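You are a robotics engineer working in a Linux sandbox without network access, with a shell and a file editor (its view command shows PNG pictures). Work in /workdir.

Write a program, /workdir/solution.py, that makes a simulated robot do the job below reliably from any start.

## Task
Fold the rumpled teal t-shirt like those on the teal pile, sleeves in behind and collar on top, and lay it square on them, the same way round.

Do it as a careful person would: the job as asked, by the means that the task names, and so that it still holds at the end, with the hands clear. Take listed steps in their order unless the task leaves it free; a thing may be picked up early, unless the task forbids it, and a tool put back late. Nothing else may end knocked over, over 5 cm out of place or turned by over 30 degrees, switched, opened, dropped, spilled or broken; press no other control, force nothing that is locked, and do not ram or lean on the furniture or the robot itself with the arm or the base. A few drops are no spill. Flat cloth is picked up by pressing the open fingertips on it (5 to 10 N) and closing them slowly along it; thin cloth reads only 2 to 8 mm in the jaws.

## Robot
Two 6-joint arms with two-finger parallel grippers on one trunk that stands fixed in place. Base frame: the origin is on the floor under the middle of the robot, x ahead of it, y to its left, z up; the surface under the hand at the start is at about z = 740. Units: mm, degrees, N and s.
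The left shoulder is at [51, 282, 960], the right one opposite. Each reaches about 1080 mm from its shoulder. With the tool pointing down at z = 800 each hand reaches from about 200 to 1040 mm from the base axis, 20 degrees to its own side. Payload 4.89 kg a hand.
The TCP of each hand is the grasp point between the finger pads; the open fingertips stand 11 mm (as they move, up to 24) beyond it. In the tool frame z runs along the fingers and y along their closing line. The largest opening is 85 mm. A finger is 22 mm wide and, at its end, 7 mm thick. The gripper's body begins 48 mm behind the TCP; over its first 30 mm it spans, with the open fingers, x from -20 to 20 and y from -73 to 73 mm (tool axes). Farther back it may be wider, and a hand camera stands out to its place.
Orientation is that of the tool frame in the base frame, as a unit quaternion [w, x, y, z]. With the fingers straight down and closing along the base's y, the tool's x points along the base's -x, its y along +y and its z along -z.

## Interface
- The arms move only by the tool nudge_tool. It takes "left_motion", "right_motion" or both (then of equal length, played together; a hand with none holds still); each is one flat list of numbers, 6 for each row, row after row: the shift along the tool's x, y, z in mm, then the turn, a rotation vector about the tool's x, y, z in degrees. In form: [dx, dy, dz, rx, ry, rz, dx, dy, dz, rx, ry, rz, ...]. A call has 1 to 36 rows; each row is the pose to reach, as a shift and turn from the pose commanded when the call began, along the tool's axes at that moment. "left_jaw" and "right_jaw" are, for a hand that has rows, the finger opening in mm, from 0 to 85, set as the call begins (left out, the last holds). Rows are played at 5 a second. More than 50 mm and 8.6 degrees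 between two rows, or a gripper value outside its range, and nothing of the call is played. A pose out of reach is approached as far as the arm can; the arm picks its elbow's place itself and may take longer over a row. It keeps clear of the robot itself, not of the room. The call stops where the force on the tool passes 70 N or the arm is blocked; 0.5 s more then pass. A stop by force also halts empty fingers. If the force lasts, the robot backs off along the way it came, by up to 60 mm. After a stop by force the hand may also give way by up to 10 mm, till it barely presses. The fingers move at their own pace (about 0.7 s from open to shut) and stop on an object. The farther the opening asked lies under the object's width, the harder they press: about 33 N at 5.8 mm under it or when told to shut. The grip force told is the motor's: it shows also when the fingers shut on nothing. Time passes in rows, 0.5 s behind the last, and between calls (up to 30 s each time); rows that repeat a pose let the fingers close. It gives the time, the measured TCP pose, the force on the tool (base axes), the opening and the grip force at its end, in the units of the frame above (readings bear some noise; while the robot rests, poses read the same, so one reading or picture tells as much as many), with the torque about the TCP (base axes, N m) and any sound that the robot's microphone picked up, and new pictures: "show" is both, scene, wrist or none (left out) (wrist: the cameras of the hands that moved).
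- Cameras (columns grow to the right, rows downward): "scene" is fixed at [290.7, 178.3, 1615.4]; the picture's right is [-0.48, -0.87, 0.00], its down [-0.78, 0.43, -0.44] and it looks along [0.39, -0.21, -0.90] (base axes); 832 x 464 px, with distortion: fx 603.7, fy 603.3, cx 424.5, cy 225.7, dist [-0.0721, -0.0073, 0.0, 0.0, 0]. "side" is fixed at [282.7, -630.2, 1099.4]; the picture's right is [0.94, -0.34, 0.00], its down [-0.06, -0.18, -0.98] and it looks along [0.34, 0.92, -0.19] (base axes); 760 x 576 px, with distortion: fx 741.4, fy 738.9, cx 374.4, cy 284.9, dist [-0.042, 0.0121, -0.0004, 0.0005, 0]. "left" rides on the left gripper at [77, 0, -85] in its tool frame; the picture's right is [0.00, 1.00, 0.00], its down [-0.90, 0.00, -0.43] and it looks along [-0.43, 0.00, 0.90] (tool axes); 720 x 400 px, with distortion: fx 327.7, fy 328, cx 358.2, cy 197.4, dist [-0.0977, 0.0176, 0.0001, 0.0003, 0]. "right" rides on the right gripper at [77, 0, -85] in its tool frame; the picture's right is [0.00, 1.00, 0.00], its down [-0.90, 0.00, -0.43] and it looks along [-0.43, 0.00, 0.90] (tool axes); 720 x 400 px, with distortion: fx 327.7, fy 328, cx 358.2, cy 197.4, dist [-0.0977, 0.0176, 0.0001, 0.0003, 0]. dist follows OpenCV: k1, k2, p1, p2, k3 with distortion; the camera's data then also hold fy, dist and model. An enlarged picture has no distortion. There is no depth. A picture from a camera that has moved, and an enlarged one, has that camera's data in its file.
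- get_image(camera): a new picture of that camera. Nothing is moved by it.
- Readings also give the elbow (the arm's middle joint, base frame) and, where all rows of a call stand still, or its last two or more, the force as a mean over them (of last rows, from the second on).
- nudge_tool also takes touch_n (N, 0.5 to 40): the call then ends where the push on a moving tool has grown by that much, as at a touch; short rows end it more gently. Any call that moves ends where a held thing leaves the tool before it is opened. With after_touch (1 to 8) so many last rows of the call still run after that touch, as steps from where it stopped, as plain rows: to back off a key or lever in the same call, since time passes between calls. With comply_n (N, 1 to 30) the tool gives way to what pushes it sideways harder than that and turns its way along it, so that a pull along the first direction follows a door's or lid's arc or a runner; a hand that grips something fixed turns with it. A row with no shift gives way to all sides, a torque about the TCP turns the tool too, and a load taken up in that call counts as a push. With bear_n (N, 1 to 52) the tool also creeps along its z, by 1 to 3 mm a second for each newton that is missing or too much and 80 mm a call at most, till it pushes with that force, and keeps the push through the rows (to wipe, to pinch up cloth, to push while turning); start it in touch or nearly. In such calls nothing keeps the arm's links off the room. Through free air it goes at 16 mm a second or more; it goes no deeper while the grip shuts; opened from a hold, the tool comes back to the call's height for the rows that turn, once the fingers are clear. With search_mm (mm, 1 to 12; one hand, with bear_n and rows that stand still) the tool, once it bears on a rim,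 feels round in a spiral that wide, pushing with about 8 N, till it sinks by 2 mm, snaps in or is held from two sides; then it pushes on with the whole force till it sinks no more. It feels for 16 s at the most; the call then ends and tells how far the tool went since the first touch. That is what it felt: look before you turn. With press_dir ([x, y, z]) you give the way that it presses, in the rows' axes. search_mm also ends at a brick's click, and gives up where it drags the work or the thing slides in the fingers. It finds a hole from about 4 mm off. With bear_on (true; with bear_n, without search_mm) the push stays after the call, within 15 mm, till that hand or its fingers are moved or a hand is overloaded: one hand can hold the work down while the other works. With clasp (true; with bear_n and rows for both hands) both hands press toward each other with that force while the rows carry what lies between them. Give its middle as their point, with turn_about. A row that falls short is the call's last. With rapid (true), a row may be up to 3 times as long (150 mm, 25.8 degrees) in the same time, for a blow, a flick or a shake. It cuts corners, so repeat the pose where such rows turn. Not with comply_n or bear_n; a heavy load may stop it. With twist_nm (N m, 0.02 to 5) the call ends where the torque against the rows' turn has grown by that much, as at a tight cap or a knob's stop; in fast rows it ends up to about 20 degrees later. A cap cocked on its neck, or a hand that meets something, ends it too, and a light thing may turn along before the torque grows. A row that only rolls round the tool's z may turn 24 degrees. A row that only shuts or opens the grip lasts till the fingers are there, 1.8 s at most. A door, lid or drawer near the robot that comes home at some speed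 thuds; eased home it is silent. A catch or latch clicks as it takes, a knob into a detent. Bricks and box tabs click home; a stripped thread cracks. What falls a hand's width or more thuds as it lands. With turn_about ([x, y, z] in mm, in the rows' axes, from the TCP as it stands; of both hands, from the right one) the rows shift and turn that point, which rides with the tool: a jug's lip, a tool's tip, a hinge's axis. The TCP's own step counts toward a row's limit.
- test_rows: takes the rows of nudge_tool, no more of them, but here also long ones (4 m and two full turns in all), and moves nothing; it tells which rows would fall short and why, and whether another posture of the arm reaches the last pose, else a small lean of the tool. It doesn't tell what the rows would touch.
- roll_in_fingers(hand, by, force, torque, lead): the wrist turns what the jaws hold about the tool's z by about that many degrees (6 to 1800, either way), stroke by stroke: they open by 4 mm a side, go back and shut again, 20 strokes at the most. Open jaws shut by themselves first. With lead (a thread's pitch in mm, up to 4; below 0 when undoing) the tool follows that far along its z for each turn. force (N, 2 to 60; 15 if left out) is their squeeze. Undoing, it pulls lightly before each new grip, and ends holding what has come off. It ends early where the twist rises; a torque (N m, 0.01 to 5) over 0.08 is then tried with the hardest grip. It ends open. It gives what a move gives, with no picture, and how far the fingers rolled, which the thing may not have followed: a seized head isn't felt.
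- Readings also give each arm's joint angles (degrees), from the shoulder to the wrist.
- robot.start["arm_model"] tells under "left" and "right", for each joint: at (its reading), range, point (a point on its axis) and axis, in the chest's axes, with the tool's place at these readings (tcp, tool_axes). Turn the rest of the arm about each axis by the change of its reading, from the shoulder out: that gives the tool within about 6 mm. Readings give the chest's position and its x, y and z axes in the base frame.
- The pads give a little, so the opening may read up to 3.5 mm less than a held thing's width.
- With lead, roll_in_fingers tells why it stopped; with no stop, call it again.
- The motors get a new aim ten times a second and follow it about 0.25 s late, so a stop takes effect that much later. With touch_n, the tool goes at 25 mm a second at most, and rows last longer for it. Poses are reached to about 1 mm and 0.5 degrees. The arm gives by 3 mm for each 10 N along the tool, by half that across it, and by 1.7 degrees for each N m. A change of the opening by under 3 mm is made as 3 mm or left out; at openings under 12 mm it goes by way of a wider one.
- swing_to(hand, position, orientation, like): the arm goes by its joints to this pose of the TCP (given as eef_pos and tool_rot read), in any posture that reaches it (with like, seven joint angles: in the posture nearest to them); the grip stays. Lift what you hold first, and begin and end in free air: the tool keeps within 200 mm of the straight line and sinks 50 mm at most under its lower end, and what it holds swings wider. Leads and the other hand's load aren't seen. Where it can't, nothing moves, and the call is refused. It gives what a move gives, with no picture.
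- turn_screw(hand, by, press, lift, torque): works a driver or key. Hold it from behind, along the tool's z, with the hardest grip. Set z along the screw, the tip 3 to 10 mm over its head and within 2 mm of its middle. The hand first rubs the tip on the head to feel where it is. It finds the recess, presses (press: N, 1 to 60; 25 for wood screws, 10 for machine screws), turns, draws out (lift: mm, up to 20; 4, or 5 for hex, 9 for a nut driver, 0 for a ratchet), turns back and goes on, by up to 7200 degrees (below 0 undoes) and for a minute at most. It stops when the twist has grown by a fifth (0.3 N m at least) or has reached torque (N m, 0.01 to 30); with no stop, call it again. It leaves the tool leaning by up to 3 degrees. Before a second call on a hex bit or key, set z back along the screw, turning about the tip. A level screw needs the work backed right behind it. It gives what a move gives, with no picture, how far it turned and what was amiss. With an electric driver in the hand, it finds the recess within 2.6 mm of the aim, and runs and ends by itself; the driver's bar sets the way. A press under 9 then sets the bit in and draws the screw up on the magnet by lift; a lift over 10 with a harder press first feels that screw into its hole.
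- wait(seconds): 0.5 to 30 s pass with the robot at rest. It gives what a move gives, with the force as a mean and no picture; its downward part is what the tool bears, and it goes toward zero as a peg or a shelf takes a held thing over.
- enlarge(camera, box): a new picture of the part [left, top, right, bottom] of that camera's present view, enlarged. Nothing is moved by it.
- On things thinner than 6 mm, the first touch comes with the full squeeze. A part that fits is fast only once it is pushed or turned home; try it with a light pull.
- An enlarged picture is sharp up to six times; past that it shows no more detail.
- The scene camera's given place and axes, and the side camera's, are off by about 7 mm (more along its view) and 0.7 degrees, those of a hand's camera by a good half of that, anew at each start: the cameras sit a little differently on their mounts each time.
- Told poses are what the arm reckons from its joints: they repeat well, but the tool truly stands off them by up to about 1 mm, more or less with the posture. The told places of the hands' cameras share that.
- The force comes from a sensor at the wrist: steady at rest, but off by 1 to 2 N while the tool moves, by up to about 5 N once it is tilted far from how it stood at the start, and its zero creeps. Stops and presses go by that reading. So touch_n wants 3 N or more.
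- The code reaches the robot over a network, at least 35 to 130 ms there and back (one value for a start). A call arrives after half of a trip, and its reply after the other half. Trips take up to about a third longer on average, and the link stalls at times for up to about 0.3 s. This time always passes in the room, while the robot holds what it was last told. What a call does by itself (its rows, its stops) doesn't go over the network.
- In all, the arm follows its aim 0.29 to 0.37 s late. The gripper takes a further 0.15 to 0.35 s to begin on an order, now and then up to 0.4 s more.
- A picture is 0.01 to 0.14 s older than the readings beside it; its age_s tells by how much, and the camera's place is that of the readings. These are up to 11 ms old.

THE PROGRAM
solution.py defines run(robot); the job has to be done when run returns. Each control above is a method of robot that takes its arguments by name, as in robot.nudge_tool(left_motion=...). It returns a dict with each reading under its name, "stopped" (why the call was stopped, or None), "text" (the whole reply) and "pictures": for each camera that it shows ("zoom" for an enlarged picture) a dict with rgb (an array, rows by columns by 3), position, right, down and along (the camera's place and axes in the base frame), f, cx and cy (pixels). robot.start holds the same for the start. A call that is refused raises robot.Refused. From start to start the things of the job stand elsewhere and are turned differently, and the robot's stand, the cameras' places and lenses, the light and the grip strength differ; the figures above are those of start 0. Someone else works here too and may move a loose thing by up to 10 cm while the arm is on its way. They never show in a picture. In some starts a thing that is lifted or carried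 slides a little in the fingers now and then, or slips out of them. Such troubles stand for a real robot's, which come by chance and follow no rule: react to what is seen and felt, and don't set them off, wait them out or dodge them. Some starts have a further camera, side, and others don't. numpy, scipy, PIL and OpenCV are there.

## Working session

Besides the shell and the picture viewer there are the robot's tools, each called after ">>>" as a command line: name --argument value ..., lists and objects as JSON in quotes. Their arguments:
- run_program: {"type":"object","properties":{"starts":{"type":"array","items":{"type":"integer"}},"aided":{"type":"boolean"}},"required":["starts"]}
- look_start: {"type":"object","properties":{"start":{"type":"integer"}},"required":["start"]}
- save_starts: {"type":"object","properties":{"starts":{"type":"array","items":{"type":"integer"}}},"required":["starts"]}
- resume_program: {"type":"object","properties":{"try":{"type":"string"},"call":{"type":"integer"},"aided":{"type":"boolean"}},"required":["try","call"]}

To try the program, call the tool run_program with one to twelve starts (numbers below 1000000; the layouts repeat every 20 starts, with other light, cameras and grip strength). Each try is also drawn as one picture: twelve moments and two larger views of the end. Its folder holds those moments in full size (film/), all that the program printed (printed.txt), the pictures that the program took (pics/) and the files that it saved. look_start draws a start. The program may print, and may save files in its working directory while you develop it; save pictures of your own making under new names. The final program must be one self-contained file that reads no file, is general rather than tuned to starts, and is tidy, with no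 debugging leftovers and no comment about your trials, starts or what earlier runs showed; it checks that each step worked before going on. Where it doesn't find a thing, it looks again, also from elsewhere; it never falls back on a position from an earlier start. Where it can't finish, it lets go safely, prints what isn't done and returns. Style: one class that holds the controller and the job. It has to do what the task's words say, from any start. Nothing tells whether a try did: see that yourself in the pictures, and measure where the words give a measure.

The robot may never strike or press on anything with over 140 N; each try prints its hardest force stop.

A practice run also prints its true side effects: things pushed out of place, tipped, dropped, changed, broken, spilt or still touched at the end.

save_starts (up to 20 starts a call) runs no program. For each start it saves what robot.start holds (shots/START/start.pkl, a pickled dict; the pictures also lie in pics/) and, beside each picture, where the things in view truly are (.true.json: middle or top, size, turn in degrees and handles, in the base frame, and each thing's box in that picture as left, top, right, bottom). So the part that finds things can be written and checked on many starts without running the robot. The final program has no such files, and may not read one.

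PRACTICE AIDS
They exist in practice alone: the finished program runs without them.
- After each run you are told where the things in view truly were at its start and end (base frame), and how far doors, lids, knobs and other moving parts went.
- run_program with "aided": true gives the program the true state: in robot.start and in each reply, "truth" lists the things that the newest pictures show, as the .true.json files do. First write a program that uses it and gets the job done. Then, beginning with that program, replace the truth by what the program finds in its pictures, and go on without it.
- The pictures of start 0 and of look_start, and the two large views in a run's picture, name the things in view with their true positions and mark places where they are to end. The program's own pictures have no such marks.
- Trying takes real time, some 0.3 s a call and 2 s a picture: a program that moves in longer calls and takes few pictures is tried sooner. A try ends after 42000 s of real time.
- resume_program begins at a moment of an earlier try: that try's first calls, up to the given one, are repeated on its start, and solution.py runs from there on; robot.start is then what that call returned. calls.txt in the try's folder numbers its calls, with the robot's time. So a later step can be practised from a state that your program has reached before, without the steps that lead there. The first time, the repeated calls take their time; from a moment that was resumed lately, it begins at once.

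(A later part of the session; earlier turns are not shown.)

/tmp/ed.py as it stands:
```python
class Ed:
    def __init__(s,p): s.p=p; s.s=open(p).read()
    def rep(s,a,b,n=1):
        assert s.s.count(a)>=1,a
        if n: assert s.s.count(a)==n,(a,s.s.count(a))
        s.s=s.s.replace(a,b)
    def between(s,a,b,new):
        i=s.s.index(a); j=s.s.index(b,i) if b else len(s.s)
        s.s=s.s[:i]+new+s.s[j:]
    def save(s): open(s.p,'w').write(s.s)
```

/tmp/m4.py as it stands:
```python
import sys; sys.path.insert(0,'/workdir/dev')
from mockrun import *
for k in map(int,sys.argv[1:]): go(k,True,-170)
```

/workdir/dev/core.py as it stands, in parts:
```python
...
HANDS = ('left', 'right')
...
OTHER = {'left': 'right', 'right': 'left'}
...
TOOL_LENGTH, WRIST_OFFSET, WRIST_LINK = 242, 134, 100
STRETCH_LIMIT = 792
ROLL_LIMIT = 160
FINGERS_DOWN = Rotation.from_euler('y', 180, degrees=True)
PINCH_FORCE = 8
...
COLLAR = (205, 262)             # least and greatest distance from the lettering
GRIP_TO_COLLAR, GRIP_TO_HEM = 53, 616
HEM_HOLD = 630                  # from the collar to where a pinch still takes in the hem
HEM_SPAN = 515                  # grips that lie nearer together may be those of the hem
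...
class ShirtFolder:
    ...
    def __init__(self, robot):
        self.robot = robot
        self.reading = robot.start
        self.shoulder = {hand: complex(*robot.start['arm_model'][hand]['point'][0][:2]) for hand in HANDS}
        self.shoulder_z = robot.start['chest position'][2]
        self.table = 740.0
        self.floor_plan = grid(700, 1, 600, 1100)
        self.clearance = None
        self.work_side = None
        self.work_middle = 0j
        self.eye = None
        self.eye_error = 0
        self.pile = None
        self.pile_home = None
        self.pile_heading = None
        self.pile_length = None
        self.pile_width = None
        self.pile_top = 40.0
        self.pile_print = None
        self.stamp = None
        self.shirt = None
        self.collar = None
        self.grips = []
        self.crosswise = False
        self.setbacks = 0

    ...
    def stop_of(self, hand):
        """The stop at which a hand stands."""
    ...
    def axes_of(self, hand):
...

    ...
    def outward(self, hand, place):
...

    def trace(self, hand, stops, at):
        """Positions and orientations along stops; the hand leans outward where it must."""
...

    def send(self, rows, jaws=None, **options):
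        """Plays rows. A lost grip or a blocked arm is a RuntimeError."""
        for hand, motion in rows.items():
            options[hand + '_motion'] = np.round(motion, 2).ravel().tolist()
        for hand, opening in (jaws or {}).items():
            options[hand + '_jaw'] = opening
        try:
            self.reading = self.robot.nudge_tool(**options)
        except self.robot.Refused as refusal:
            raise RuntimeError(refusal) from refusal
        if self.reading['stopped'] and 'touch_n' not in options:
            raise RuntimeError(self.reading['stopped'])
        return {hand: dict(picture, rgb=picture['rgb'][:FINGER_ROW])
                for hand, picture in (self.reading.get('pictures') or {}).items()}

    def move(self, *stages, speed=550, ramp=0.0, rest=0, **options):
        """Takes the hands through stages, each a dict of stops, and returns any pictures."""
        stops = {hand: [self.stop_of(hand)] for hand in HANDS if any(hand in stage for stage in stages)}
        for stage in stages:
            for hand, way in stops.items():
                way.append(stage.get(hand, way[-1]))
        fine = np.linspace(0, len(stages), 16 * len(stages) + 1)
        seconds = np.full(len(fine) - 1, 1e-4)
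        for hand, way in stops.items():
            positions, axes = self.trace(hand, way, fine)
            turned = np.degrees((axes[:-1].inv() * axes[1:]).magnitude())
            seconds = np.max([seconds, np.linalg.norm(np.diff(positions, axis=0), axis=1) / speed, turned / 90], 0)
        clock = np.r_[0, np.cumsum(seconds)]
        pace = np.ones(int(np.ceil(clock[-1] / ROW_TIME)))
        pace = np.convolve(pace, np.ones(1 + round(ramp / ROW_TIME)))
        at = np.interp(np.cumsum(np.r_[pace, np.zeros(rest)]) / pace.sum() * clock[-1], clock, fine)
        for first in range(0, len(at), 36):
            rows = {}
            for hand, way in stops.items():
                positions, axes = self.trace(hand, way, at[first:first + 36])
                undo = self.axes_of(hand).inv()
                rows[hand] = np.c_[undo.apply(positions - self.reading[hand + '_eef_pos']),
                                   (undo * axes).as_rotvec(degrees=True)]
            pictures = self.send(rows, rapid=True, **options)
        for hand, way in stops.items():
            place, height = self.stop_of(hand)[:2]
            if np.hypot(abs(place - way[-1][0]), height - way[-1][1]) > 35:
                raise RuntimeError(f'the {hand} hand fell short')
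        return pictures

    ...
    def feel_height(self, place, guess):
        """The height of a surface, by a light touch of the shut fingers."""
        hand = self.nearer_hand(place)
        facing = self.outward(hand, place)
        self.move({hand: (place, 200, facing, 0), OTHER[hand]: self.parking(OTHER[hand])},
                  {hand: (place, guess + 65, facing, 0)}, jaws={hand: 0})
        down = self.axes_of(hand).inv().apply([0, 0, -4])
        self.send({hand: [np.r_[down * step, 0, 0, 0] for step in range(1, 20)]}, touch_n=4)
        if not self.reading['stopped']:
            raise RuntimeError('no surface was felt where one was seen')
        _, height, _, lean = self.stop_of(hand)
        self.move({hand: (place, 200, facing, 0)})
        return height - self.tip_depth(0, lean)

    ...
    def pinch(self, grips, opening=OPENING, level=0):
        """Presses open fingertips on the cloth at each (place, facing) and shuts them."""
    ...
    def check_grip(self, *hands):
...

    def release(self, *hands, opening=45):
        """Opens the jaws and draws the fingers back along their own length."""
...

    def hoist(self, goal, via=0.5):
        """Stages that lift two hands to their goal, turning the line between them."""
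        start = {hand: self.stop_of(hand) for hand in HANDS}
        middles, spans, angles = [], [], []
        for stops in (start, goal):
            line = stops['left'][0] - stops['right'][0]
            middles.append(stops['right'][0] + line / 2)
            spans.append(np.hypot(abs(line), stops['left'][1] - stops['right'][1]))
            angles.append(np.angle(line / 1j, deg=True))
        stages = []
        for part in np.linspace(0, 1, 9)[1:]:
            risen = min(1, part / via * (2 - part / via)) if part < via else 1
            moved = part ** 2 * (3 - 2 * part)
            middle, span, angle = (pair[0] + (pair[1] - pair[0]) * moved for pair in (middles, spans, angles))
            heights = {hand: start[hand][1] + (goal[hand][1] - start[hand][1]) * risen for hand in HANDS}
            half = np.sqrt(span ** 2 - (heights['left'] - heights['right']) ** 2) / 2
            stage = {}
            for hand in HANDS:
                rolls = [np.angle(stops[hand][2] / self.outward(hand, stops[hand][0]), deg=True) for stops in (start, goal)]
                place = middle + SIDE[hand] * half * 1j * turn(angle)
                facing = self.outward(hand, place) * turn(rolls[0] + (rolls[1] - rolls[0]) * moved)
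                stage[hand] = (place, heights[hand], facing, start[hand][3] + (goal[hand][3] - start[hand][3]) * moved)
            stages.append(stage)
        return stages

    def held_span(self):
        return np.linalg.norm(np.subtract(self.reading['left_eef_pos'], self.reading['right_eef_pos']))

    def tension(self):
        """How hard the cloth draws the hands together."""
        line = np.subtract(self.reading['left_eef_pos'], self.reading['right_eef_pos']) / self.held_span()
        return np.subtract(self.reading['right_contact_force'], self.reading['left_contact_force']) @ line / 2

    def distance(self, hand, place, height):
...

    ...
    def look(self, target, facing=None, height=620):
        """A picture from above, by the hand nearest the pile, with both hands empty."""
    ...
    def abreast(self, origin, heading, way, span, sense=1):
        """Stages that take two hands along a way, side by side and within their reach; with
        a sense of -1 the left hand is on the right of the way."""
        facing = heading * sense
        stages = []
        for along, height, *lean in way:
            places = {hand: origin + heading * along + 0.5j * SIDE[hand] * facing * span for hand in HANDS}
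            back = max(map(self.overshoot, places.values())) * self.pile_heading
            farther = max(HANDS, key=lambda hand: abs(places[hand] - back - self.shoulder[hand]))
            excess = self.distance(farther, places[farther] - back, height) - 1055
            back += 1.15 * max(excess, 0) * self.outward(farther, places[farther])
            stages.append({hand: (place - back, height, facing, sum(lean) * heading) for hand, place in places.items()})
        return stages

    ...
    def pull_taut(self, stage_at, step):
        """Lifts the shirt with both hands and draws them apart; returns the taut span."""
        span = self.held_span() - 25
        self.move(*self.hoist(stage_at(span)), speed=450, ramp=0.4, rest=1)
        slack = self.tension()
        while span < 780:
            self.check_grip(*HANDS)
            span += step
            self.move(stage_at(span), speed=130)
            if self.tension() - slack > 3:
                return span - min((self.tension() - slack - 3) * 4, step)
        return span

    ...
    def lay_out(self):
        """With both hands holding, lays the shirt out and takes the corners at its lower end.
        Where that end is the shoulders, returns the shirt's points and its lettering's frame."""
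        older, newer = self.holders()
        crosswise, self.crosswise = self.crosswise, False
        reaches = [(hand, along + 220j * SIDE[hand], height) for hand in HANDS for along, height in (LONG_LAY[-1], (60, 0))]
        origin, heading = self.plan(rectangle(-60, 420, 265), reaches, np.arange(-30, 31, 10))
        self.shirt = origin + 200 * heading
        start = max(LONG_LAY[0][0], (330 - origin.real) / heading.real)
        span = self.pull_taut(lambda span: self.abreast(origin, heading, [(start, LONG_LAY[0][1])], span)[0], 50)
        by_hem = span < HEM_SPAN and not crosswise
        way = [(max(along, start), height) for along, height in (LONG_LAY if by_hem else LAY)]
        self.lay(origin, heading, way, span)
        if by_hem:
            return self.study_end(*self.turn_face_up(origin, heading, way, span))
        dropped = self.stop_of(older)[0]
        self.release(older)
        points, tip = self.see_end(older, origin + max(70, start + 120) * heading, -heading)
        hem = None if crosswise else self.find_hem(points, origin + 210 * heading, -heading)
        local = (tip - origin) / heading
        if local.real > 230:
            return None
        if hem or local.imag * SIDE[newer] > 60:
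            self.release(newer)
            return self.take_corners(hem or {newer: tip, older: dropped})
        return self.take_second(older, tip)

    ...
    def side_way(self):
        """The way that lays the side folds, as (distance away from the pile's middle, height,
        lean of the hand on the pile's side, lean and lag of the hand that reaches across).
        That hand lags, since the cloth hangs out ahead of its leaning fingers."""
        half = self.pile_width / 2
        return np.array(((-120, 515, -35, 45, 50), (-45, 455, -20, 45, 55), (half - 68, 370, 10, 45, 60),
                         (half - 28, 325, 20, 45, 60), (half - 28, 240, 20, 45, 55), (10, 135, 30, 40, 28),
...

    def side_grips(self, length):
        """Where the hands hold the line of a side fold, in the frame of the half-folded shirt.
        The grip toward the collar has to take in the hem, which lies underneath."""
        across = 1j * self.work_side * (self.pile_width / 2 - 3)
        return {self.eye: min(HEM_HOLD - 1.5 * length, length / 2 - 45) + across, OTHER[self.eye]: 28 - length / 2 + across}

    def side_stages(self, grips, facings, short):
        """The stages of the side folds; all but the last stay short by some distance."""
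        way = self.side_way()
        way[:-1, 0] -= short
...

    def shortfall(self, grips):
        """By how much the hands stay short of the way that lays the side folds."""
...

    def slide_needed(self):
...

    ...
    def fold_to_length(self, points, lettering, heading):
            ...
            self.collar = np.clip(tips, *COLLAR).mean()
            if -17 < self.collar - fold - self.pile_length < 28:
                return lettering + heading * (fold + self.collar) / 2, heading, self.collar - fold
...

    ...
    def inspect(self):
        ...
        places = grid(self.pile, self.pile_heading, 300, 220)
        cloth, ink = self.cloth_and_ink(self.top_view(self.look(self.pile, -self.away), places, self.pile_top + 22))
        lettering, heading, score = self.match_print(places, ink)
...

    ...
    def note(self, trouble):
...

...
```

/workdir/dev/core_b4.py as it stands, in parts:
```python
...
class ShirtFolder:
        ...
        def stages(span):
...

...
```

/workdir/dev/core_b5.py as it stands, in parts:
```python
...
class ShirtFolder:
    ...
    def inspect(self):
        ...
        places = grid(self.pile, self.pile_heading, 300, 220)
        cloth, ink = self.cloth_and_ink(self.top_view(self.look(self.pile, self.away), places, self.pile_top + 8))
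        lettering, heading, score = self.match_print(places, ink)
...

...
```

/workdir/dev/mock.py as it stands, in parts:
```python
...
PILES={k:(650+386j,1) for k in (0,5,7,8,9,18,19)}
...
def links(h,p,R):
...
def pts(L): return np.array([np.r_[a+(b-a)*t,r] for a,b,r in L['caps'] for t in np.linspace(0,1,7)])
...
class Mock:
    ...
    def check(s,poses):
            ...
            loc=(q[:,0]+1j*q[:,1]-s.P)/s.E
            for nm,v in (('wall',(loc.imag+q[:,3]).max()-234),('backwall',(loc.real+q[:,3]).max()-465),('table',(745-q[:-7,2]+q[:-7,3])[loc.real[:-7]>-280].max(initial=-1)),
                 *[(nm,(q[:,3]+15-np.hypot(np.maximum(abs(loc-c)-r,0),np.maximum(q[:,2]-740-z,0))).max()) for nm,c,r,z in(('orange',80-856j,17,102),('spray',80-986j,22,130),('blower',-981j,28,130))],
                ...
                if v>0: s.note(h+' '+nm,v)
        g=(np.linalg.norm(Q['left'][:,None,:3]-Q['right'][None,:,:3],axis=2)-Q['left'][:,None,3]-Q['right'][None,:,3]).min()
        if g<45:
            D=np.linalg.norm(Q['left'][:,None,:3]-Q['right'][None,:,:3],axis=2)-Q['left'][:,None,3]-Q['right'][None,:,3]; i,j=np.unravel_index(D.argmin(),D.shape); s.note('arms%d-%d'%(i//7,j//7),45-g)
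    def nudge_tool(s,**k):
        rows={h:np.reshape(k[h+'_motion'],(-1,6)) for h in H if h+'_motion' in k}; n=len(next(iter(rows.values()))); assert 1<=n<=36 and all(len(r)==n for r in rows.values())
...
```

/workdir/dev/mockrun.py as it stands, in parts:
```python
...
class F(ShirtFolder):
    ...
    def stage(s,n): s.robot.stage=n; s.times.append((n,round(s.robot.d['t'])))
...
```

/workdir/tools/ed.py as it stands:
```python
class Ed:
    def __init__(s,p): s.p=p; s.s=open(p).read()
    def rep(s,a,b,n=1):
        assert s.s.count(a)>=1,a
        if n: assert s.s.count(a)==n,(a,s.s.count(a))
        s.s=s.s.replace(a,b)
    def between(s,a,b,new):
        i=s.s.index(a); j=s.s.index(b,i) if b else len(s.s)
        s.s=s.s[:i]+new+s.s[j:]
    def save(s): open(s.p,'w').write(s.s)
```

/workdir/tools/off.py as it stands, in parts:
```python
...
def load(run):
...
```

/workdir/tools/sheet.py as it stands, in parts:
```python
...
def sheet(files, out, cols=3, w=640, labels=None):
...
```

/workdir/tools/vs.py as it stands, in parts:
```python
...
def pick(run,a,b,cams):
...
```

View /workdir/view/a.png

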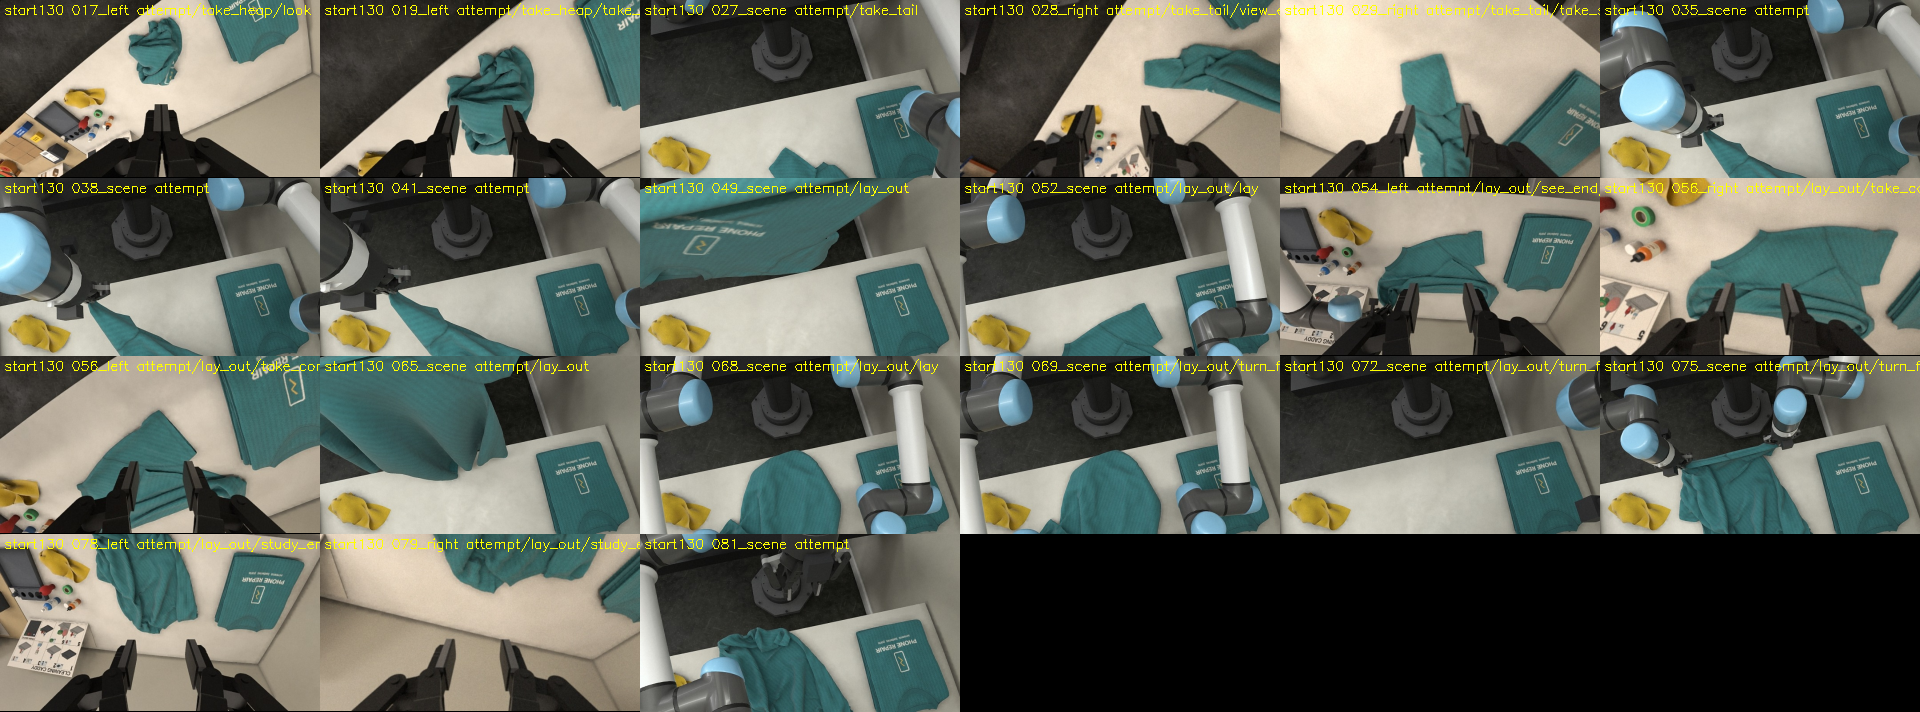

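```bash
cd /workdir; python3 - <<'E'
import pickle,numpy as np,glob,sys
sys.path.insert(0,'dev')
from mock import links,pts,PILES
from scipy.spatial.transform import Rotation as Rot
np.set_printoptions(suppress=True,linewidth=200)
for d in sorted(glob.glob('runs/01[12]_*')):
  s,calls=pickle.load(open(d+'/calls.pkl','rb'))
  out=[]
  for cam in ('scene','side'):
    if cam not in s['pictures']: continue
    c=np.array(s['pictures'][cam]['position']); best=(1e9,)
    for i,(n,k,o) in enumerate(calls):
      if 'left_eef_pos' not in o: continue
      for h in('left','right'):
        q=o[h+'_tool_rot']; Q=pts(links(h,np.array(o[h+'_eef_pos']),Rot.from_quat([*q[1:],q[0]]).as_matrix()))
        g=np.linalg.norm(Q[:,:3]-c,axis=1)-Q[:,3]; best=min(best,(round(g.min()),h[0],int(g.argmin()//7),i))
    out.append((c.round().astype(int).tolist(),best))
  lean=[l for n,k,o in calls for l in o.get('text','').split('\n') if 'leant' in l]
  print(d[5:],*out,lean)
E
```

```text
011_start100 ([396, 134, 1682], (-43, 'l', 4, 58)) ([46, -477, 1225], (105, 'r', 2, 54)) []
011_start101 ([563, 223, 1654], (87, 'l', 4, 66)) ([-73, 720, 1135], (291, 'l', 2, 9)) []
011_start102 ([111, -64, 1653], (64, 'r', 3, 22)) ([304, -728, 1066], (243, 'r', 3, 54)) []
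011_start103 ([744, 214, 1731], (135, 'l', 4, 69)) ([896, -555, 1066], (196, 'r', 3, 61)) []
011_start105 ([336, -61, 1688], (-19, 'l', 4, 78)) ([269, -709, 1083], (236, 'r', 6, 13)) []
011_start106 ([805, 202, 1602], (182, 'l', 4, 39)) ([17, 525, 1174], (184, 'l', 2, 17)) []
011_start107 ([318, -54, 1662], (-25, 'l', 4, 23)) ([826, -600, 1163], (114, 'r', 3, 50)) []
011_start108 ([571, 14, 1706], (127, 'l', 4, 70)) ([254, -714, 1190], (209, 'r', 6, 79)) []
011_start110 ([785, 44, 1643], (158, 'l', 4, 80)) ([1080, -473, 1169], (129, 'r', 8, 23)) []
011_start113 ([831, 52, 1643], (167, 'l', 4, 116)) ([889, -571, 1122], (171, 'r', 3, 62)) []
011_start114 ([878, 213, 1676], (206, 'l', 4, 93)) ([204, -489, 1178], (115, 'r', 7, 93)) []
011_start117 ([844, 51, 1635], (186, 'l', 4, 15)) ([988, -445, 1206], (129, 'r', 3, 37)) []
012_start120 ([336, 97, 1707], (52, 'l', 4, 58)) ([450, -785, 1141], (249, 'r', 6, 5)) []
012_start121 ([333, 178, 1660], (14, 'l', 5, 110)) ([-176, 459, 1228], (137, 'l', 1, 73)) []
012_start122 ([149, 104, 1778], (90, 'l', 3, 55)) ([252, -759, 1182], (241, 'r', 6, 17)) []
012_start123 ([763, 202, 1654], (115, 'l', 4, 15)) ([960, -384, 1236], (113, 'r', 6, 113)) []
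012_start124 ([288, -44, 1703], (45, 'l', 4, 22)) ([125, -646, 1122], (198, 'r', 2, 61)) []
012_start125 ([285, -39, 1680], (13, 'r', 4, 38)) ([365, -773, 1134], (237, 'r', 6, 5)) []
012_start126 ([334, 277, 1684], (-11, 'l', 3, 56)) ([293, -496, 1214], (74, 'r', 1, 60)) []
012_start127 ([223, -59, 1630], (77, 'l', 4, 22)) ([770, -593, 1159], (113, 'r', 3, 37)) ['the left forearm leant on something, up to 18 N', 'the left forearm leant on something, up to 17 N']
012_start128 ([380, 58, 1687], (48, 'l', 4, 57)) ([348, -651, 1155], (121, 'r', 6, 13)) ['the left forearm leant on something, up to 23 N', 'the left forearm leant on something, up to 7 N']
012_start130 ([786, -16, 1662], (162, 'l', 4, 118)) ([983, -556, 1159], (146, 'r', 3, 90)) []
012_start133 ([654, 217, 1734], (97, 'l', 4, 70)) ([122, -471, 1116], (126, 'r', 0, 33)) []
012_start137 ([354, 58, 1616], (59, 'l', 3, 22)) ([1021, -507, 1082], (157, 'r', 3, 60)) []
```

```bash
cd /workdir; python3 - <<'E'
import sys; sys.path.insert(0,'tools')
from sheet import sheet
from vs import pick
import glob
L=[f'shots/{k}/pics/000_{c}.png' for k in (7,8,0) for c in ('scene','side') if glob.glob(f'shots/{k}/pics/000_{c}.png')]
L+=[f for r in ('012_start127','012_start128') for f,_ in pick(r,3,3,['left'])+pick(r,137,139,['side'])[:1]]
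sheet(L,'view/a.png',3,620,L)
E
```

```text
(no output)
```

View /workdir/view/a.png

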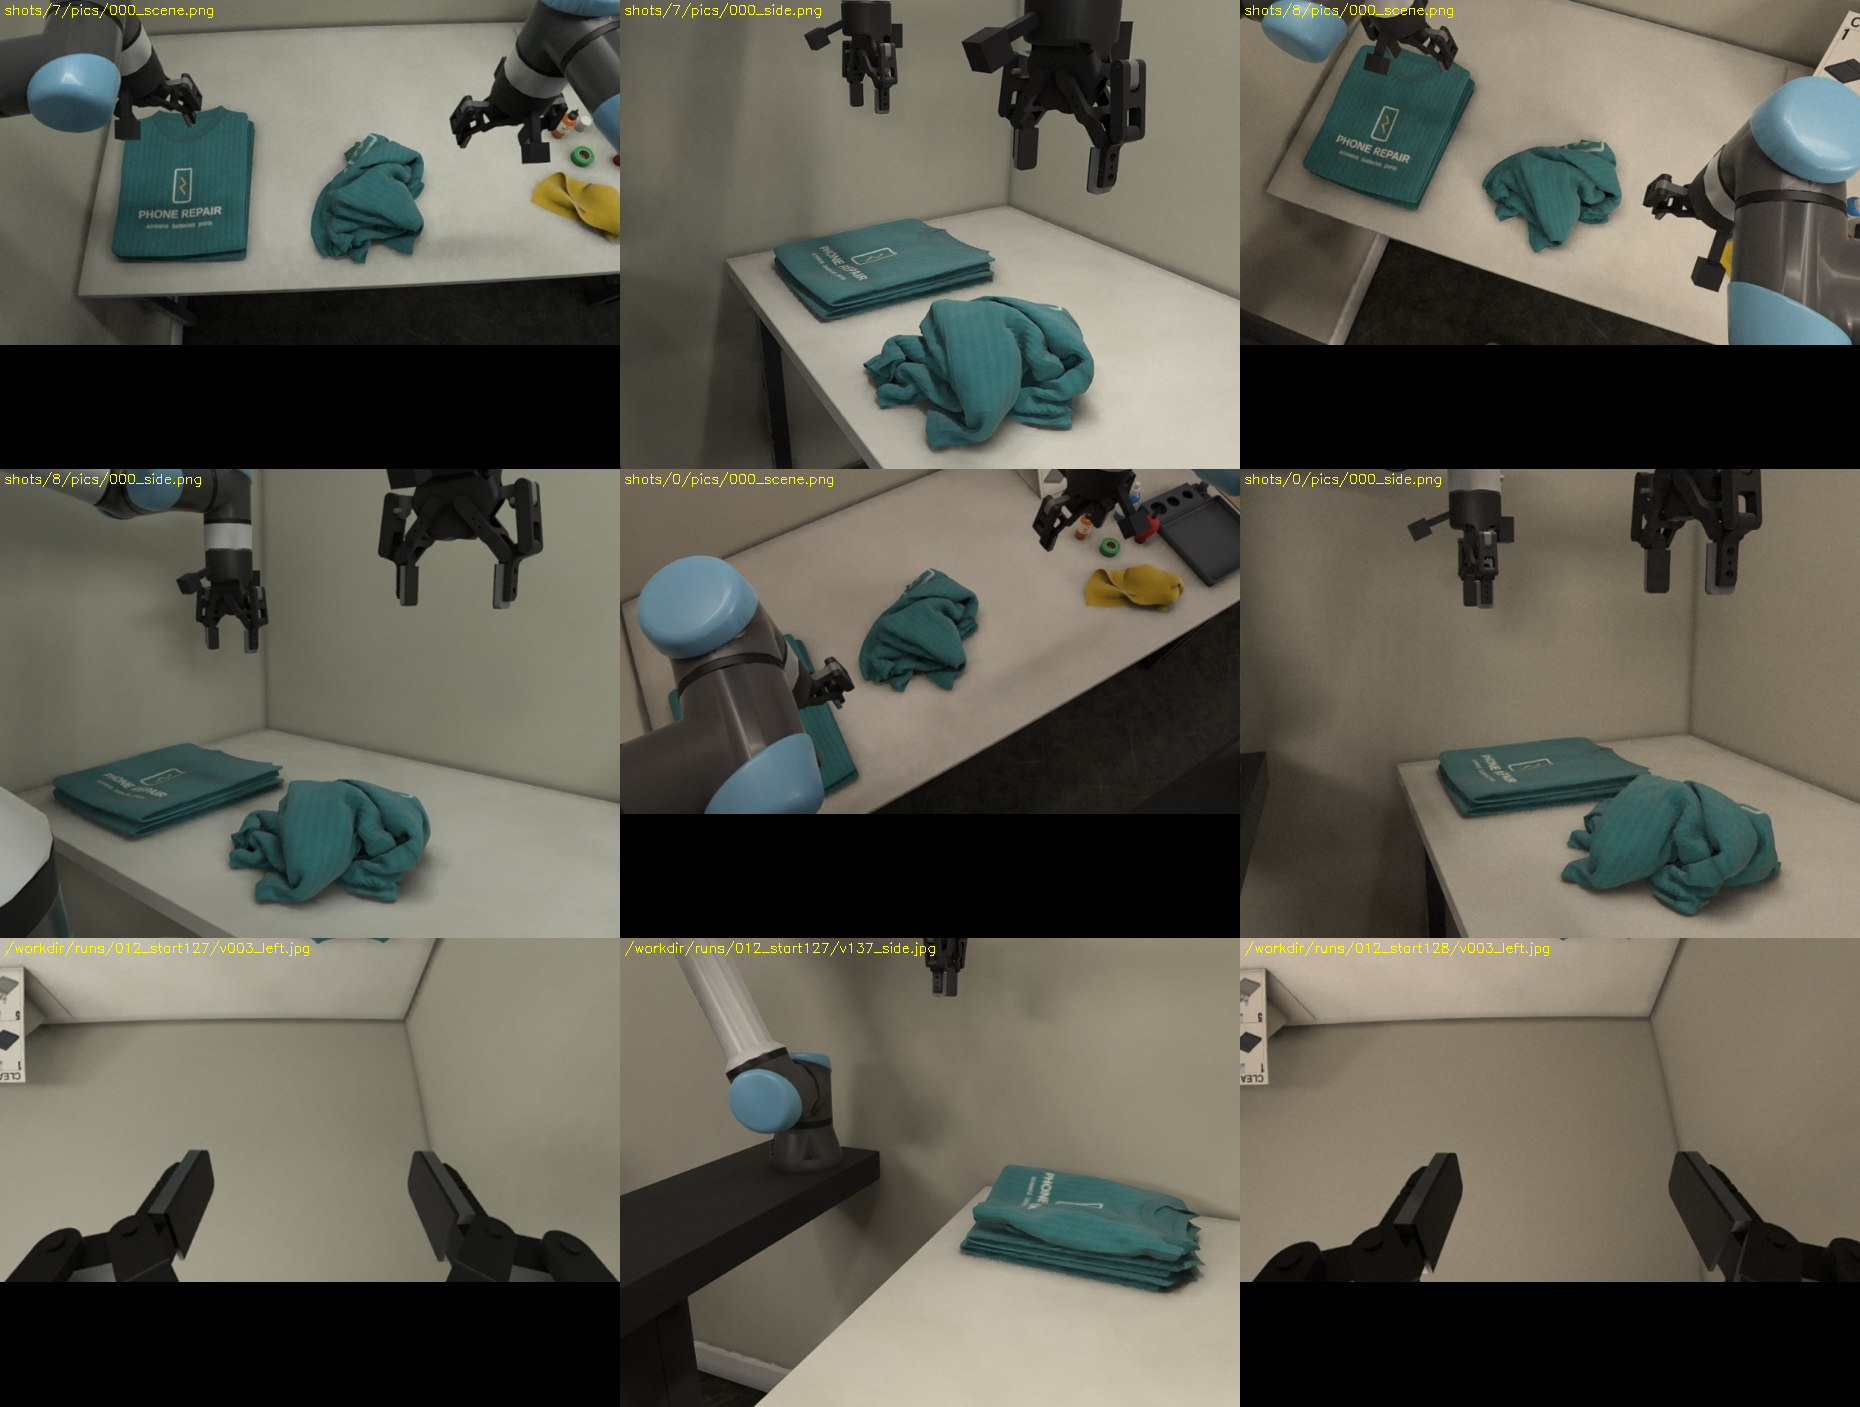

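```bash
cd /workdir; python3 - <<'E'
import pickle,numpy as np,glob,sys,re
sys.path.insert(0,'dev')
from mock import links,pts,PILES
from scipy.spatial.transform import Rotation as Rot
np.set_printoptions(suppress=True,linewidth=200)
def Q(o,h):
    q=o[h+'_tool_rot']; return pts(links(h,np.array(o[h+'_eef_pos']),Rot.from_quat([*q[1:],q[0]]).as_matrix()))
for d in sorted(glob.glob('runs/01[012]_*')):
  s,calls=pickle.load(open(d+'/calls.pkl','rb')); P=PILES[int(d.split('start')[1])%20][0]; W=[];G=[]
  for i,(n,k,o) in enumerate(calls):
      if 'left_eef_pos' not in o: continue
      a,b=Q(o,'left'),Q(o,'right'); w=a[:,1]+a[:,3]-P.imag; W.append((round(w.max()),int(w.argmax()//7),'leant' in o['text']))
      D=np.linalg.norm(a[:,None,:3]-b[None,:,:3],axis=2)-a[:,None,3]-b[None,:,3]; u,v=np.unravel_index(D.argmin(),D.shape)
      G.append((round(D.min()),int(u//7),int(v//7),'other arm' in o['text']))
  print(d[5:],sorted(W)[-2:],sorted(G)[:2],[g for g in G if g[3]])
E
```

```text
010_start80 [(198, 3, False), (200, 3, False)] [(76, 0, 7, False), (79, 2, 6, False)] []
010_start81 [(103, 8, False), (132, 8, False)] [(11, 0, 3, False), (13, 0, 3, False)] [(32, 0, 3, True), (32, 0, 3, True), (32, 0, 3, True), (34, 0, 3, True), (33, 0, 3, True), (32, 0, 3, True), (33, 0, 3, True), (34, 0, 3, True), (33, 0, 3, True), (33, 0, 3, True), (33, 0, 3, True), (33, 0, 3, True), (33, 0, 3, True), (35, 0, 3, True), (35, 0, 3, True), (34, 0, 3, True), (37, 0, 3, True), (36, 0, 3, True), (35, 0, 3, True), (36, 0, 3, True), (35, 0, 3, True), (33, 0, 3, True), (36, 0, 3, True), (35, 0, 3, True), (35, 0, 3, True), (34, 0, 3, True), (34, 0, 3, True), (34, 0, 3, True), (39, 0, 3, True), (38, 0, 3, True), (35, 0, 3, True), (35, 0, 3, True), (35, 0, 3, True), (37, 0, 3, True), (38, 0, 3, True),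 (36, 0, 3, True), (35, 0, 3, True), (35, 0, 3, True), (33, 0, 3, True), (33, 0, 3, True), (33, 0, 3, True), (35, 0, 3, True), (35, 0, 3, True), (35, 0, 3, True), (36, 0, 3, True), (35, 0, 3, True), (35, 0, 3, True), (35, 0, 3, True), (34, 0, 3, True), (33, 0, 3, True), (36, 0, 3, True), (35, 0, 3, True), (35, 0, 3, True), (36, 0, 3, True), (35, 0, 3, True), (35, 0, 3, True), (34, 0, 3, True), (35, 0, 3, True), (34, 0, 3, True), (34, 0, 3, True), (33, 0, 3, True), (36, 0, 3, True), (36, 0, 3, True), (36, 0, 3, True), (35, 0, 3, True), (35, 0, 3, True), (34, 0, 3, True), (35, 0, 3, True), (36, 0, 3, True), (36, 0, 3, True), (35, 0, 3, True), (34, 0, 3, True), (34, 0, 3, True), (36, 0, 3, True), (34, 0, 3, True), (34, 0, 3, True), (35, 0, 3, True), (35, 0, 3, True), (34, 0, 3, True), (36, 0, 3, True), (35, 0, 3, True), (34, 0, 3, True), (34, 0, 3, True), (34, 0, 3, True), (35, 0, 3, True), (36, 0, 3, True), (34, 0, 3, True), (35, 0, 3, True), (35, 0, 3, True), (35, 0, 3, True), (35, 0, 3, True), (35, 0, 3, True), (33, 0, 3, True), (36, 0, 3, True), (36, 0, 3, True), (36, 0, 3, True), (34, 0, 3, True), (34, 0, 3, True), (33, 0, 3, True), (36, 0, 3, True), (35, 0, 3, True), (33, 0, 3, True), (36, 0, 3, True), (36, 0, 3, True), (35, 0, 3, True), (37, 0, 3, True), (35, 0, 3, True), (34, 0, 3, True), (35, 0, 3, True), (35, 0, 3, True), (35, 0, 3, True), (34, 0, 3, True), (34, 0, 3, True), (31, 0, 3, True), (35, 0, 3, True), (34, 0, 3, True), (33, 0, 3, True), (33, 0, 3, True), (32, 0, 3, True), (35, 0, 3, True), (35, 0, 3, True), (35, 0, 3, True), (36, 0, 3, True), (35, 0, 3, True), (35, 0, 3, True), (35, 0, 3, True), (35, 0, 3, True), (34, 0, 3, True), (35, 0, 3, True), (35, 0, 3, True), (35, 0, 3, True), (36, 0, 3, True), (36, 0, 3, True), (35, 0, 3, True), (34, 0, 3, True),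 (33, 0, 3, True)]
010_start82 [(157, 3, False), (171, 3, False)] [(73, 3, 4, False), (78, 3, 4, False)] []
010_start84 [(170, 3, False), (174, 3, False)] [(58, 0, 7, False), (102, 3, 4, False)] []
010_start85 [(173, 3, False), (177, 3, False)] [(24, 0, 7, True), (76, 0, 7, False)] [(24, 0, 7, True)]
010_start86 [(152, 3, False), (155, 3, False)] [(63, 3, 4, False), (66, 3, 4, False)] []
010_start87 [(177, 3, False), (180, 3, False)] [(77, 7, 3, False), (92, 3, 4, False)] []
010_start88 [(199, 3, False), (201, 3, False)] [(42, 7, 0, False), (52, 3, 4, False)] []
010_start90 [(180, 3, False), (183, 3, False)] [(52, 3, 6, False), (70, 3, 4, False)] []
010_start93 [(166, 3, False), (185, 3, False)] [(74, 3, 6, False), (85, 3, 7, False)] []
010_start94 [(182, 3, False), (183, 3, False)] [(51, 3, 7, False), (56, 3, 6, False)] []
010_start97 [(169, 3, False), (171, 3, False)] [(51, 2, 7, False), (77, 3, 6, False)] []
011_start100 [(179, 3, False), (185, 3, False)] [(72, 7, 5, False), (74, 7, 5, False)] []
011_start101 [(146, 7, False), (218, 7, False)] [(53, 0, 6, True), (59, 7, 5, False)] [(53, 0, 6, True)]
011_start102 [(174, 3, False), (177, 3, False)] [(6, 7, 6, False), (17, 7, 6, False)] []
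011_start103 [(148, 7, False), (220, 7, False)] [(60, 3, 6, False), (65, 0, 5, False)] []
011_start105 [(176, 3, False), (180, 3, False)] [(117, 3, 6, False), (118, 3, 4, False)] []
011_start106 [(135, 3, False), (140, 3, False)] [(185, 3, 6, False), (186, 3, 4, False)] []
011_start107 [(180, 3, False), (182, 3, False)] [(72, 7, 5, False), (73, 7, 5, False)] []
011_start108 [(180, 3, False), (183, 3, False)] [(59, 4, 3, False), (59, 4, 3, False)] []
011_start110 [(179, 3, False), (183, 3, False)] [(30, 3, 7, False), (52, 3, 6, False)] []
011_start113 [(159, 3, False), (217, 7, False)] [(15, 3, 7, False), (34, 3, 7, False)] []
011_start114 [(171, 3, False), (218, 7, False)] [(53, 4, 3, False), (54, 4, 3, False)] []
011_start117 [(182, 7, False), (219, 7, False)] [(61, 3, 6, False), (67, 0, 5, False)] []
012_start120 [(193, 3, False), (194, 3, False)] [(85, 0, 7, False), (99, 7, 5, False)] []
012_start121 [(141, 7, False), (214, 7, False)] [(40, 0, 7, True), (42, 0, 7, True)] [(40, 0, 7, True), (42, 0, 7, True)]
012_start122 [(186, 3, False), (205, 3, False)] [(90, 0, 7, False), (94, 7, 5, False)] []
012_start123 [(143, 7, False), (214, 7, False)] [(68, 7, 4, False), (82, 0, 4, False)] []
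012_start124 [(186, 3, False), (216, 3, False)] [(80, 7, 5, False), (81, 7, 5, False)] []
012_start125 [(176, 3, False), (181, 3, False)] [(104, 7, 5, False), (104, 7, 5, False)] []
012_start126 [(146, 7, False), (217, 7, False)] [(84, 2, 6, False), (89, 6, 6, False)] []
012_start127 [(220, 3, True), (220, 3, True)] [(87, 7, 4, False), (101, 7, 4, False)] []
012_start128 [(220, 3, True), (221, 3, True)] [(80, 7, 5, False), (82, 7, 5, False)] []
012_start130 [(176, 3, False), (179, 3, False)] [(91, 6, 6, False), (91, 6, 6, False)] []
012_start133 [(170, 7, False), (216, 7, False)] [(83, 7, 5, False), (84, 7, 5, False)] []
012_start137 [(187, 3, False), (218, 3, False)] [(102, 0, 4, False), (108, 2, 5, False)] []
```

```bash
cd /workdir; python3 - <<'E'
import sys; sys.path.insert(0,'tools')
from ed import Ed
e=Ed('dev/mock.py')
e.rep("(('wall',(loc.imag+q[:,3]).max()-234)","(('wall',(loc.imag+q[:,3]+29*(np.arange(len(q))//7==3)).max()-234)")
e.between("        g=(np.linalg.norm(Q['left']","    def nudge_tool","""        up=15*(np.arange(63)<7); D=np.linalg.norm(Q['left'][:,None,:3]-Q['right'][None,:,:3],axis=2)-(Q['left'][:,3]+up)[:,None]-(Q['right'][:,3]+up)[None]; g=D.min()
        if g<45: i,j=np.unravel_index(D.argmin(),D.shape); s.note('arms%d-%d'%(i//7,j//7),45-g)
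""")
e.save()
e=Ed('dev/core.py')
e.between("        for first in range(0, len(at), 36):","        for hand, way in stops.items():\n            place, height = self.stop_of(hand)[:2]","""        while len(at):
            aims = {hand: self.trace(hand, way, at[:36]) for hand, way in stops.items()}
            pictures = self.send({hand: self.rows_to(hand, *aim) for hand, aim in aims.items()}, rapid=True, **options)
            # A row that falls short ends the call; the way goes on from there if little is missing.
            missing = np.max([np.linalg.norm(aim[0] - self.reading[hand + '_eef_pos'], axis=1) for hand, aim in aims.items()], 0)
            if self.reading['stopped'] or missing.min() > 35:
                break
            at = at[len(missing) if missing[-1] < missing.min() + 5 else missing.argmin() + 1:]
""")
e.rep("""    def send(self, rows""","""    def rows_to(self, hand, positions, axes):
        undo = self.axes_of(hand).inv()
        return np.c_[undo.apply(positions - self.reading[hand + '_eef_pos']), (undo * axes).as_rotvec(degrees=True)]

    def send(self, rows""")
e.rep("[0, 0, -4])","[0, 0, -2.4])")
e.rep("for step in range(1, 20)]}, touch_n=4)","for step in range(1, 37)]}, touch_n=4)")
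e.rep("""            stages.append(stage)
        return stages
""","""            stages.append(stage)
        return [*map(self.drawn_in, stages[:-1]), goal]

    def drawn_in(self, stage):
        \"\"\"A stage of two hands, shifted toward the robot till both can reach it.\"\"\"
        farther = max(HANDS, key=lambda hand: self.distance(hand, *stage[hand][:2]))
        excess = max(self.distance(farther, *stage[farther][:2]) - REACH, 0)
        back = 1.15 * excess * self.outward(farther, stage[farther][0])
        return {hand: (place - back, *rest) for hand, (place, *rest) in stage.items()}
""")
e.between("            farther = max(HANDS, key=lambda hand: abs(places[hand] - back","        return stages\n\n    # ------------------------------------------------------------- spreading","""            stages.append(self.drawn_in({hand: (place - back, height, facing, sum(lean) * heading) for hand, place in places.items()}))
""")
e.rep("STRETCH_LIMIT = 792\n","STRETCH_LIMIT = 792\nREACH = 1055\n")
e.rep("        crosswise, self.crosswise = self.crosswise, False\n","")
e.rep("        by_hem = span < HEM_SPAN and not crosswise\n","        crosswise, self.crosswise = self.crosswise, False\n        by_hem = span < HEM_SPAN and not crosswise\n")
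e.rep("GRIP_TO_COLLAR, GRIP_TO_HEM = 53, 616","GRIP_TO_COLLAR, GRIP_TO_HEM = 49, 616")
e.rep("HEM_HOLD = 630                  # from the collar to where a pinch still takes in the hem","HEM_HOLD = 376                  # from the lettering to where a pinch still takes in the hem\nFOUR_PLIES = 6.4                # in the jaws")
e.between("    def side_grips(self, length):","    def side_stages",'''    def side_grips(self, length):
        """Where the hands hold the line of a side fold, in the frame of the half-folded shirt.
        The grip toward the collar has to take in the hem, which lies underneath."""
        across = 1j * self.work_side * (self.pile_width / 2 - 3)
        overhang = np.clip(2 * length - self.collar - HEM_HOLD, 50, 125)
        return {self.eye: length / 2 - overhang + across, OTHER[self.eye]: 28 - length / 2 + across}

''')
e.rep("self.collar = None","self.collar = max(COLLAR)")
e.rep("if -17 < self.collar - fold","if -16 < self.collar - fold")
e.rep("""        self.check_grip(*HANDS)
        facings = {hand: self.stop_of(hand)[2] / heading""","""        if self.reading[self.eye + '_grip_width'] < FOUR_PLIES:
            self.release(self.eye, opening=80)
            grips[self.eye] -= 35
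            self.pinch({self.eye: (middle + heading * grips[self.eye], heading)}, opening=80)
        self.check_grip(*HANDS)
        facings = {hand: self.stop_of(hand)[2] / heading""")
e.rep("self.look(self.pile, -self.away), places","self.look(self.pile, self.away), places")
e.between("        return np.array(((-120, 515","\n\n    def side_grips","""        return np.array(((-120, 515, -35, 45, 40), (-40, 455, -20, 45, 30), (half - 60, 370, 10, 45, 28),
                         (half - 20, 325, 20, 45, 28), (half - 20, 240, 20, 45, 26), (10, 135, 30, 40, 14),
                         (19 - half, 42, 35, 35, 0))) + (0, self.pile_top, 0, 0, 0)""")
e.save()
E
python3 /tmp/m4.py 0 2 4 10 17 14 13 6 3 1 16 | grep -v lies
```

```text
0 (650+386j) 167 0 tail (234-238j) 45 lay1 (-118-446j) 0 half (42-382j) 75 room -32 26
   warn half arms7-0 (9,-182,-502,377,176,-598,377) pile left wall (6,32,-11,473,-153,-40,473)
2 (450+386j) 165 0 tail (322-270j) 45 lay1 (-110-446j) 0 half (130-382j) 75 room -68 26
   warn pile arms0-3 (22,33,124,298,-153,97,298)
4 (550+386j) 166 0 tail (238-254j) 45 lay1 (-114-446j) 0 half (94-430j) 55 room 2 37
   warn
10 (800+386j) 183 -3 tail (228-238j) 35 lay1 (-156-446j) 0 half (-76-382j) 75 room -152 -3 slide -30  slide 27 
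   warn slide left wall (7,-3,194,81,-410,-858,420)
17 (750+436j) 183 -3 tail (230-224j) 45 lay1 (-106-448j) 0 half (-42-432j) 75 room -118 30 slide -45  slide 42 
   warn
14 (800+436j) 184 -2 tail (212-224j) 45 lay1 (-156-448j) 0 half (-76-432j) 75 room -152 1 slide -75  slide 73 
   warn
13 (750+486j) 185 -2 tail (246-242j) 45 lay1 (-122-450j) 0 half (-42-482j) 75 room -104 31 slide -95  slide 93 
   warn
6 (700+536j) 185 -1 tail (248-244j) 45 lay1 (-72-452j) 0 half (8-516j) 75 room -48 46 slide -115  slide 112 
   warn
3 (750+586j) 187 -3 tail (246-246j) 45 lay1 (-138-438j) 0 half (-42-550j) 85 room -138 6 slide -195  slide 192 
   warn half arms5-0 (14,-244,-726,301,126,-759,301) half arms4-0 (10,-240,-689,272,129,-721,272)
1 (600+736j) 191 -2 tail (236-252j) 45 lay1 (-116-444j) 0 half (28-604j) 85 room -66 -13 slide -270  slide 268 
   warn pile arms7-5 (8,170,-587,82,154,-767,12)
16 (700+436j) 165 0 tail (248-240j) 45 lay1 (-104-448j) 0 half (8-432j) 75 room -68 76
   warn
```

```bash
cd /workdir; python3 - <<'E'
import sys; sys.path.insert(0,'tools')
from ed import Ed
e=Ed('dev/core.py')
e.between("        return np.array(((-120, 515","\n\n    def side_grips","""        return np.array(((-125, 515, -35, 45, 45), (-40, 455, -15, 45, 35), (half - 58, 370, 12, 45, 38),
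                         (half - 26, 325, 20, 45, 58), (half - 26, 240, 20, 45, 52), (10, 135, 30, 40, 18),
                         (21 - half, 42, 35, 35, 0))) + (0, self.pile_top, 0, 0, 0)""")
e.save()
E
cat > /tmp/gap.py <<'E'
import sys; sys.path.insert(0,'/workdir/dev')
from core import *; from mock import *
import pickle
def setup(P,cls=ShirtFolder):
    m=Mock(0); f=cls(m); f.pile=P; f.pile_heading=1+0j; f.pile_length=358; f.pile_width=282; f.pile_top=38; f.work_side=-1; f.eye='left'; return f
def gaps(f,stages):
    at=np.linspace(0,len(stages)-1,(len(stages)-1)*4+1); tr={h:f.trace(h,[s[h] for s in stages],at) for h in HANDS}; out=[]
    for i in range(len(at)):
        L={h:links(h,tr[h][0][i],tr[h][1][i].as_matrix()) for h in HANDS}; a,b=pts(L['left']),pts(L['right']); up=15*(np.arange(63)<7)
        D=np.linalg.norm(a[:,None,:3]-b[None,:,:3],axis=2)-(a[:,3]+up)[:,None]-(b[:,3]+up)[None]; u,v=np.unravel_index(D.argmin(),D.shape)
        out.append((round(D.min()),'%d-%d'%(u//7,v//7),at[i],round((a[21:28,1]+a[21:28,3]).max()),round(L['right']['reach'])))
    return out
if __name__=='__main__':
  for k in (0,2,4,10,17,14,13,6,3,1):
    P=PILES[k][0]; f=setup(P); sl=f.slide_needed(); f.pile=P-1j*sl
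    for L,c in ((345,235),(380,260)):
        f.collar=c; g=f.side_grips(L); sh=f.shortfall(g); G=gaps(f,f.side_stages(g,dict.fromkeys(HANDS,1),sh))
        print(k,P,'slide',sl,'short',sh,L,'gap',min(G)[:3],'wall',max(x[3] for x in G)-round(P.imag),'reach',max(x[4] for x in G))
E
python3 /tmp/gap.py
```

```text
0 (650+386j) slide 0 short 0 345 gap (62, '0-7', np.float64(1.0)) wall 206 reach 762
0 (650+386j) slide 0 short 0 380 gap (80, '0-7', np.float64(0.75)) wall 205 reach 754
2 (450+386j) slide 0 short 0 345 gap (33, '0-3', np.float64(4.0)) wall 195 reach 688
2 (450+386j) slide 0 short 0 380 gap (25, '0-3', np.float64(4.0)) wall 193 reach 684
4 (550+386j) slide 0 short 0 345 gap (71, '0-7', np.float64(1.0)) wall 201 reach 720
4 (550+386j) slide 0 short 0 380 gap (76, '0-7', np.float64(1.0)) wall 200 reach 714
10 (800+386j) slide 0 short 0 345 gap (94, '2-5', np.float64(5.0)) wall 210 reach 795
10 (800+386j) slide 0 short 0 380 gap (86, '0-4', np.float64(2.75)) wall 209 reach 792
17 (750+436j) slide 0 short 15 345 gap (65, '0-4', np.float64(2.25)) wall 188 reach 796
17 (750+436j) slide 0 short 5 380 gap (68, '0-7', np.float64(1.5)) wall 195 reach 795
14 (800+436j) slide 40 short 5 345 gap (93, '0-4', np.float64(3.5)) wall 164 reach 799
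14 (800+436j) slide 40 short 0 380 gap (88, '0-4', np.float64(2.75)) wall 167 reach 793
13 (750+486j) slide 60 short 5 345 gap (65, '0-4', np.float64(2.25)) wall 138 reach 796
13 (750+486j) slide 60 short 0 380 gap (68, '0-7', np.float64(1.5)) wall 141 reach 792
6 (700+536j) slide 80 short 5 345 gap (40, '0-7', np.float64(1.25)) wall 111 reach 795
6 (700+536j) slide 80 short 0 380 gap (33, '0-7', np.float64(1.0)) wall 114 reach 792
3 (750+586j) slide 160 short 5 345 gap (65, '0-4', np.float64(2.25)) wall 38 reach 796
3 (750+586j) slide 160 short 0 380 gap (68, '0-7', np.float64(1.5)) wall 41 reach 792
1 (600+736j) slide 235 short 0 345 gap (21, '0-7', np.float64(0.25)) wall -56 reach 796
1 (600+736j) slide 235 short 0 380 gap (32, '0-7', np.float64(0.25)) wall -58 reach 792
```

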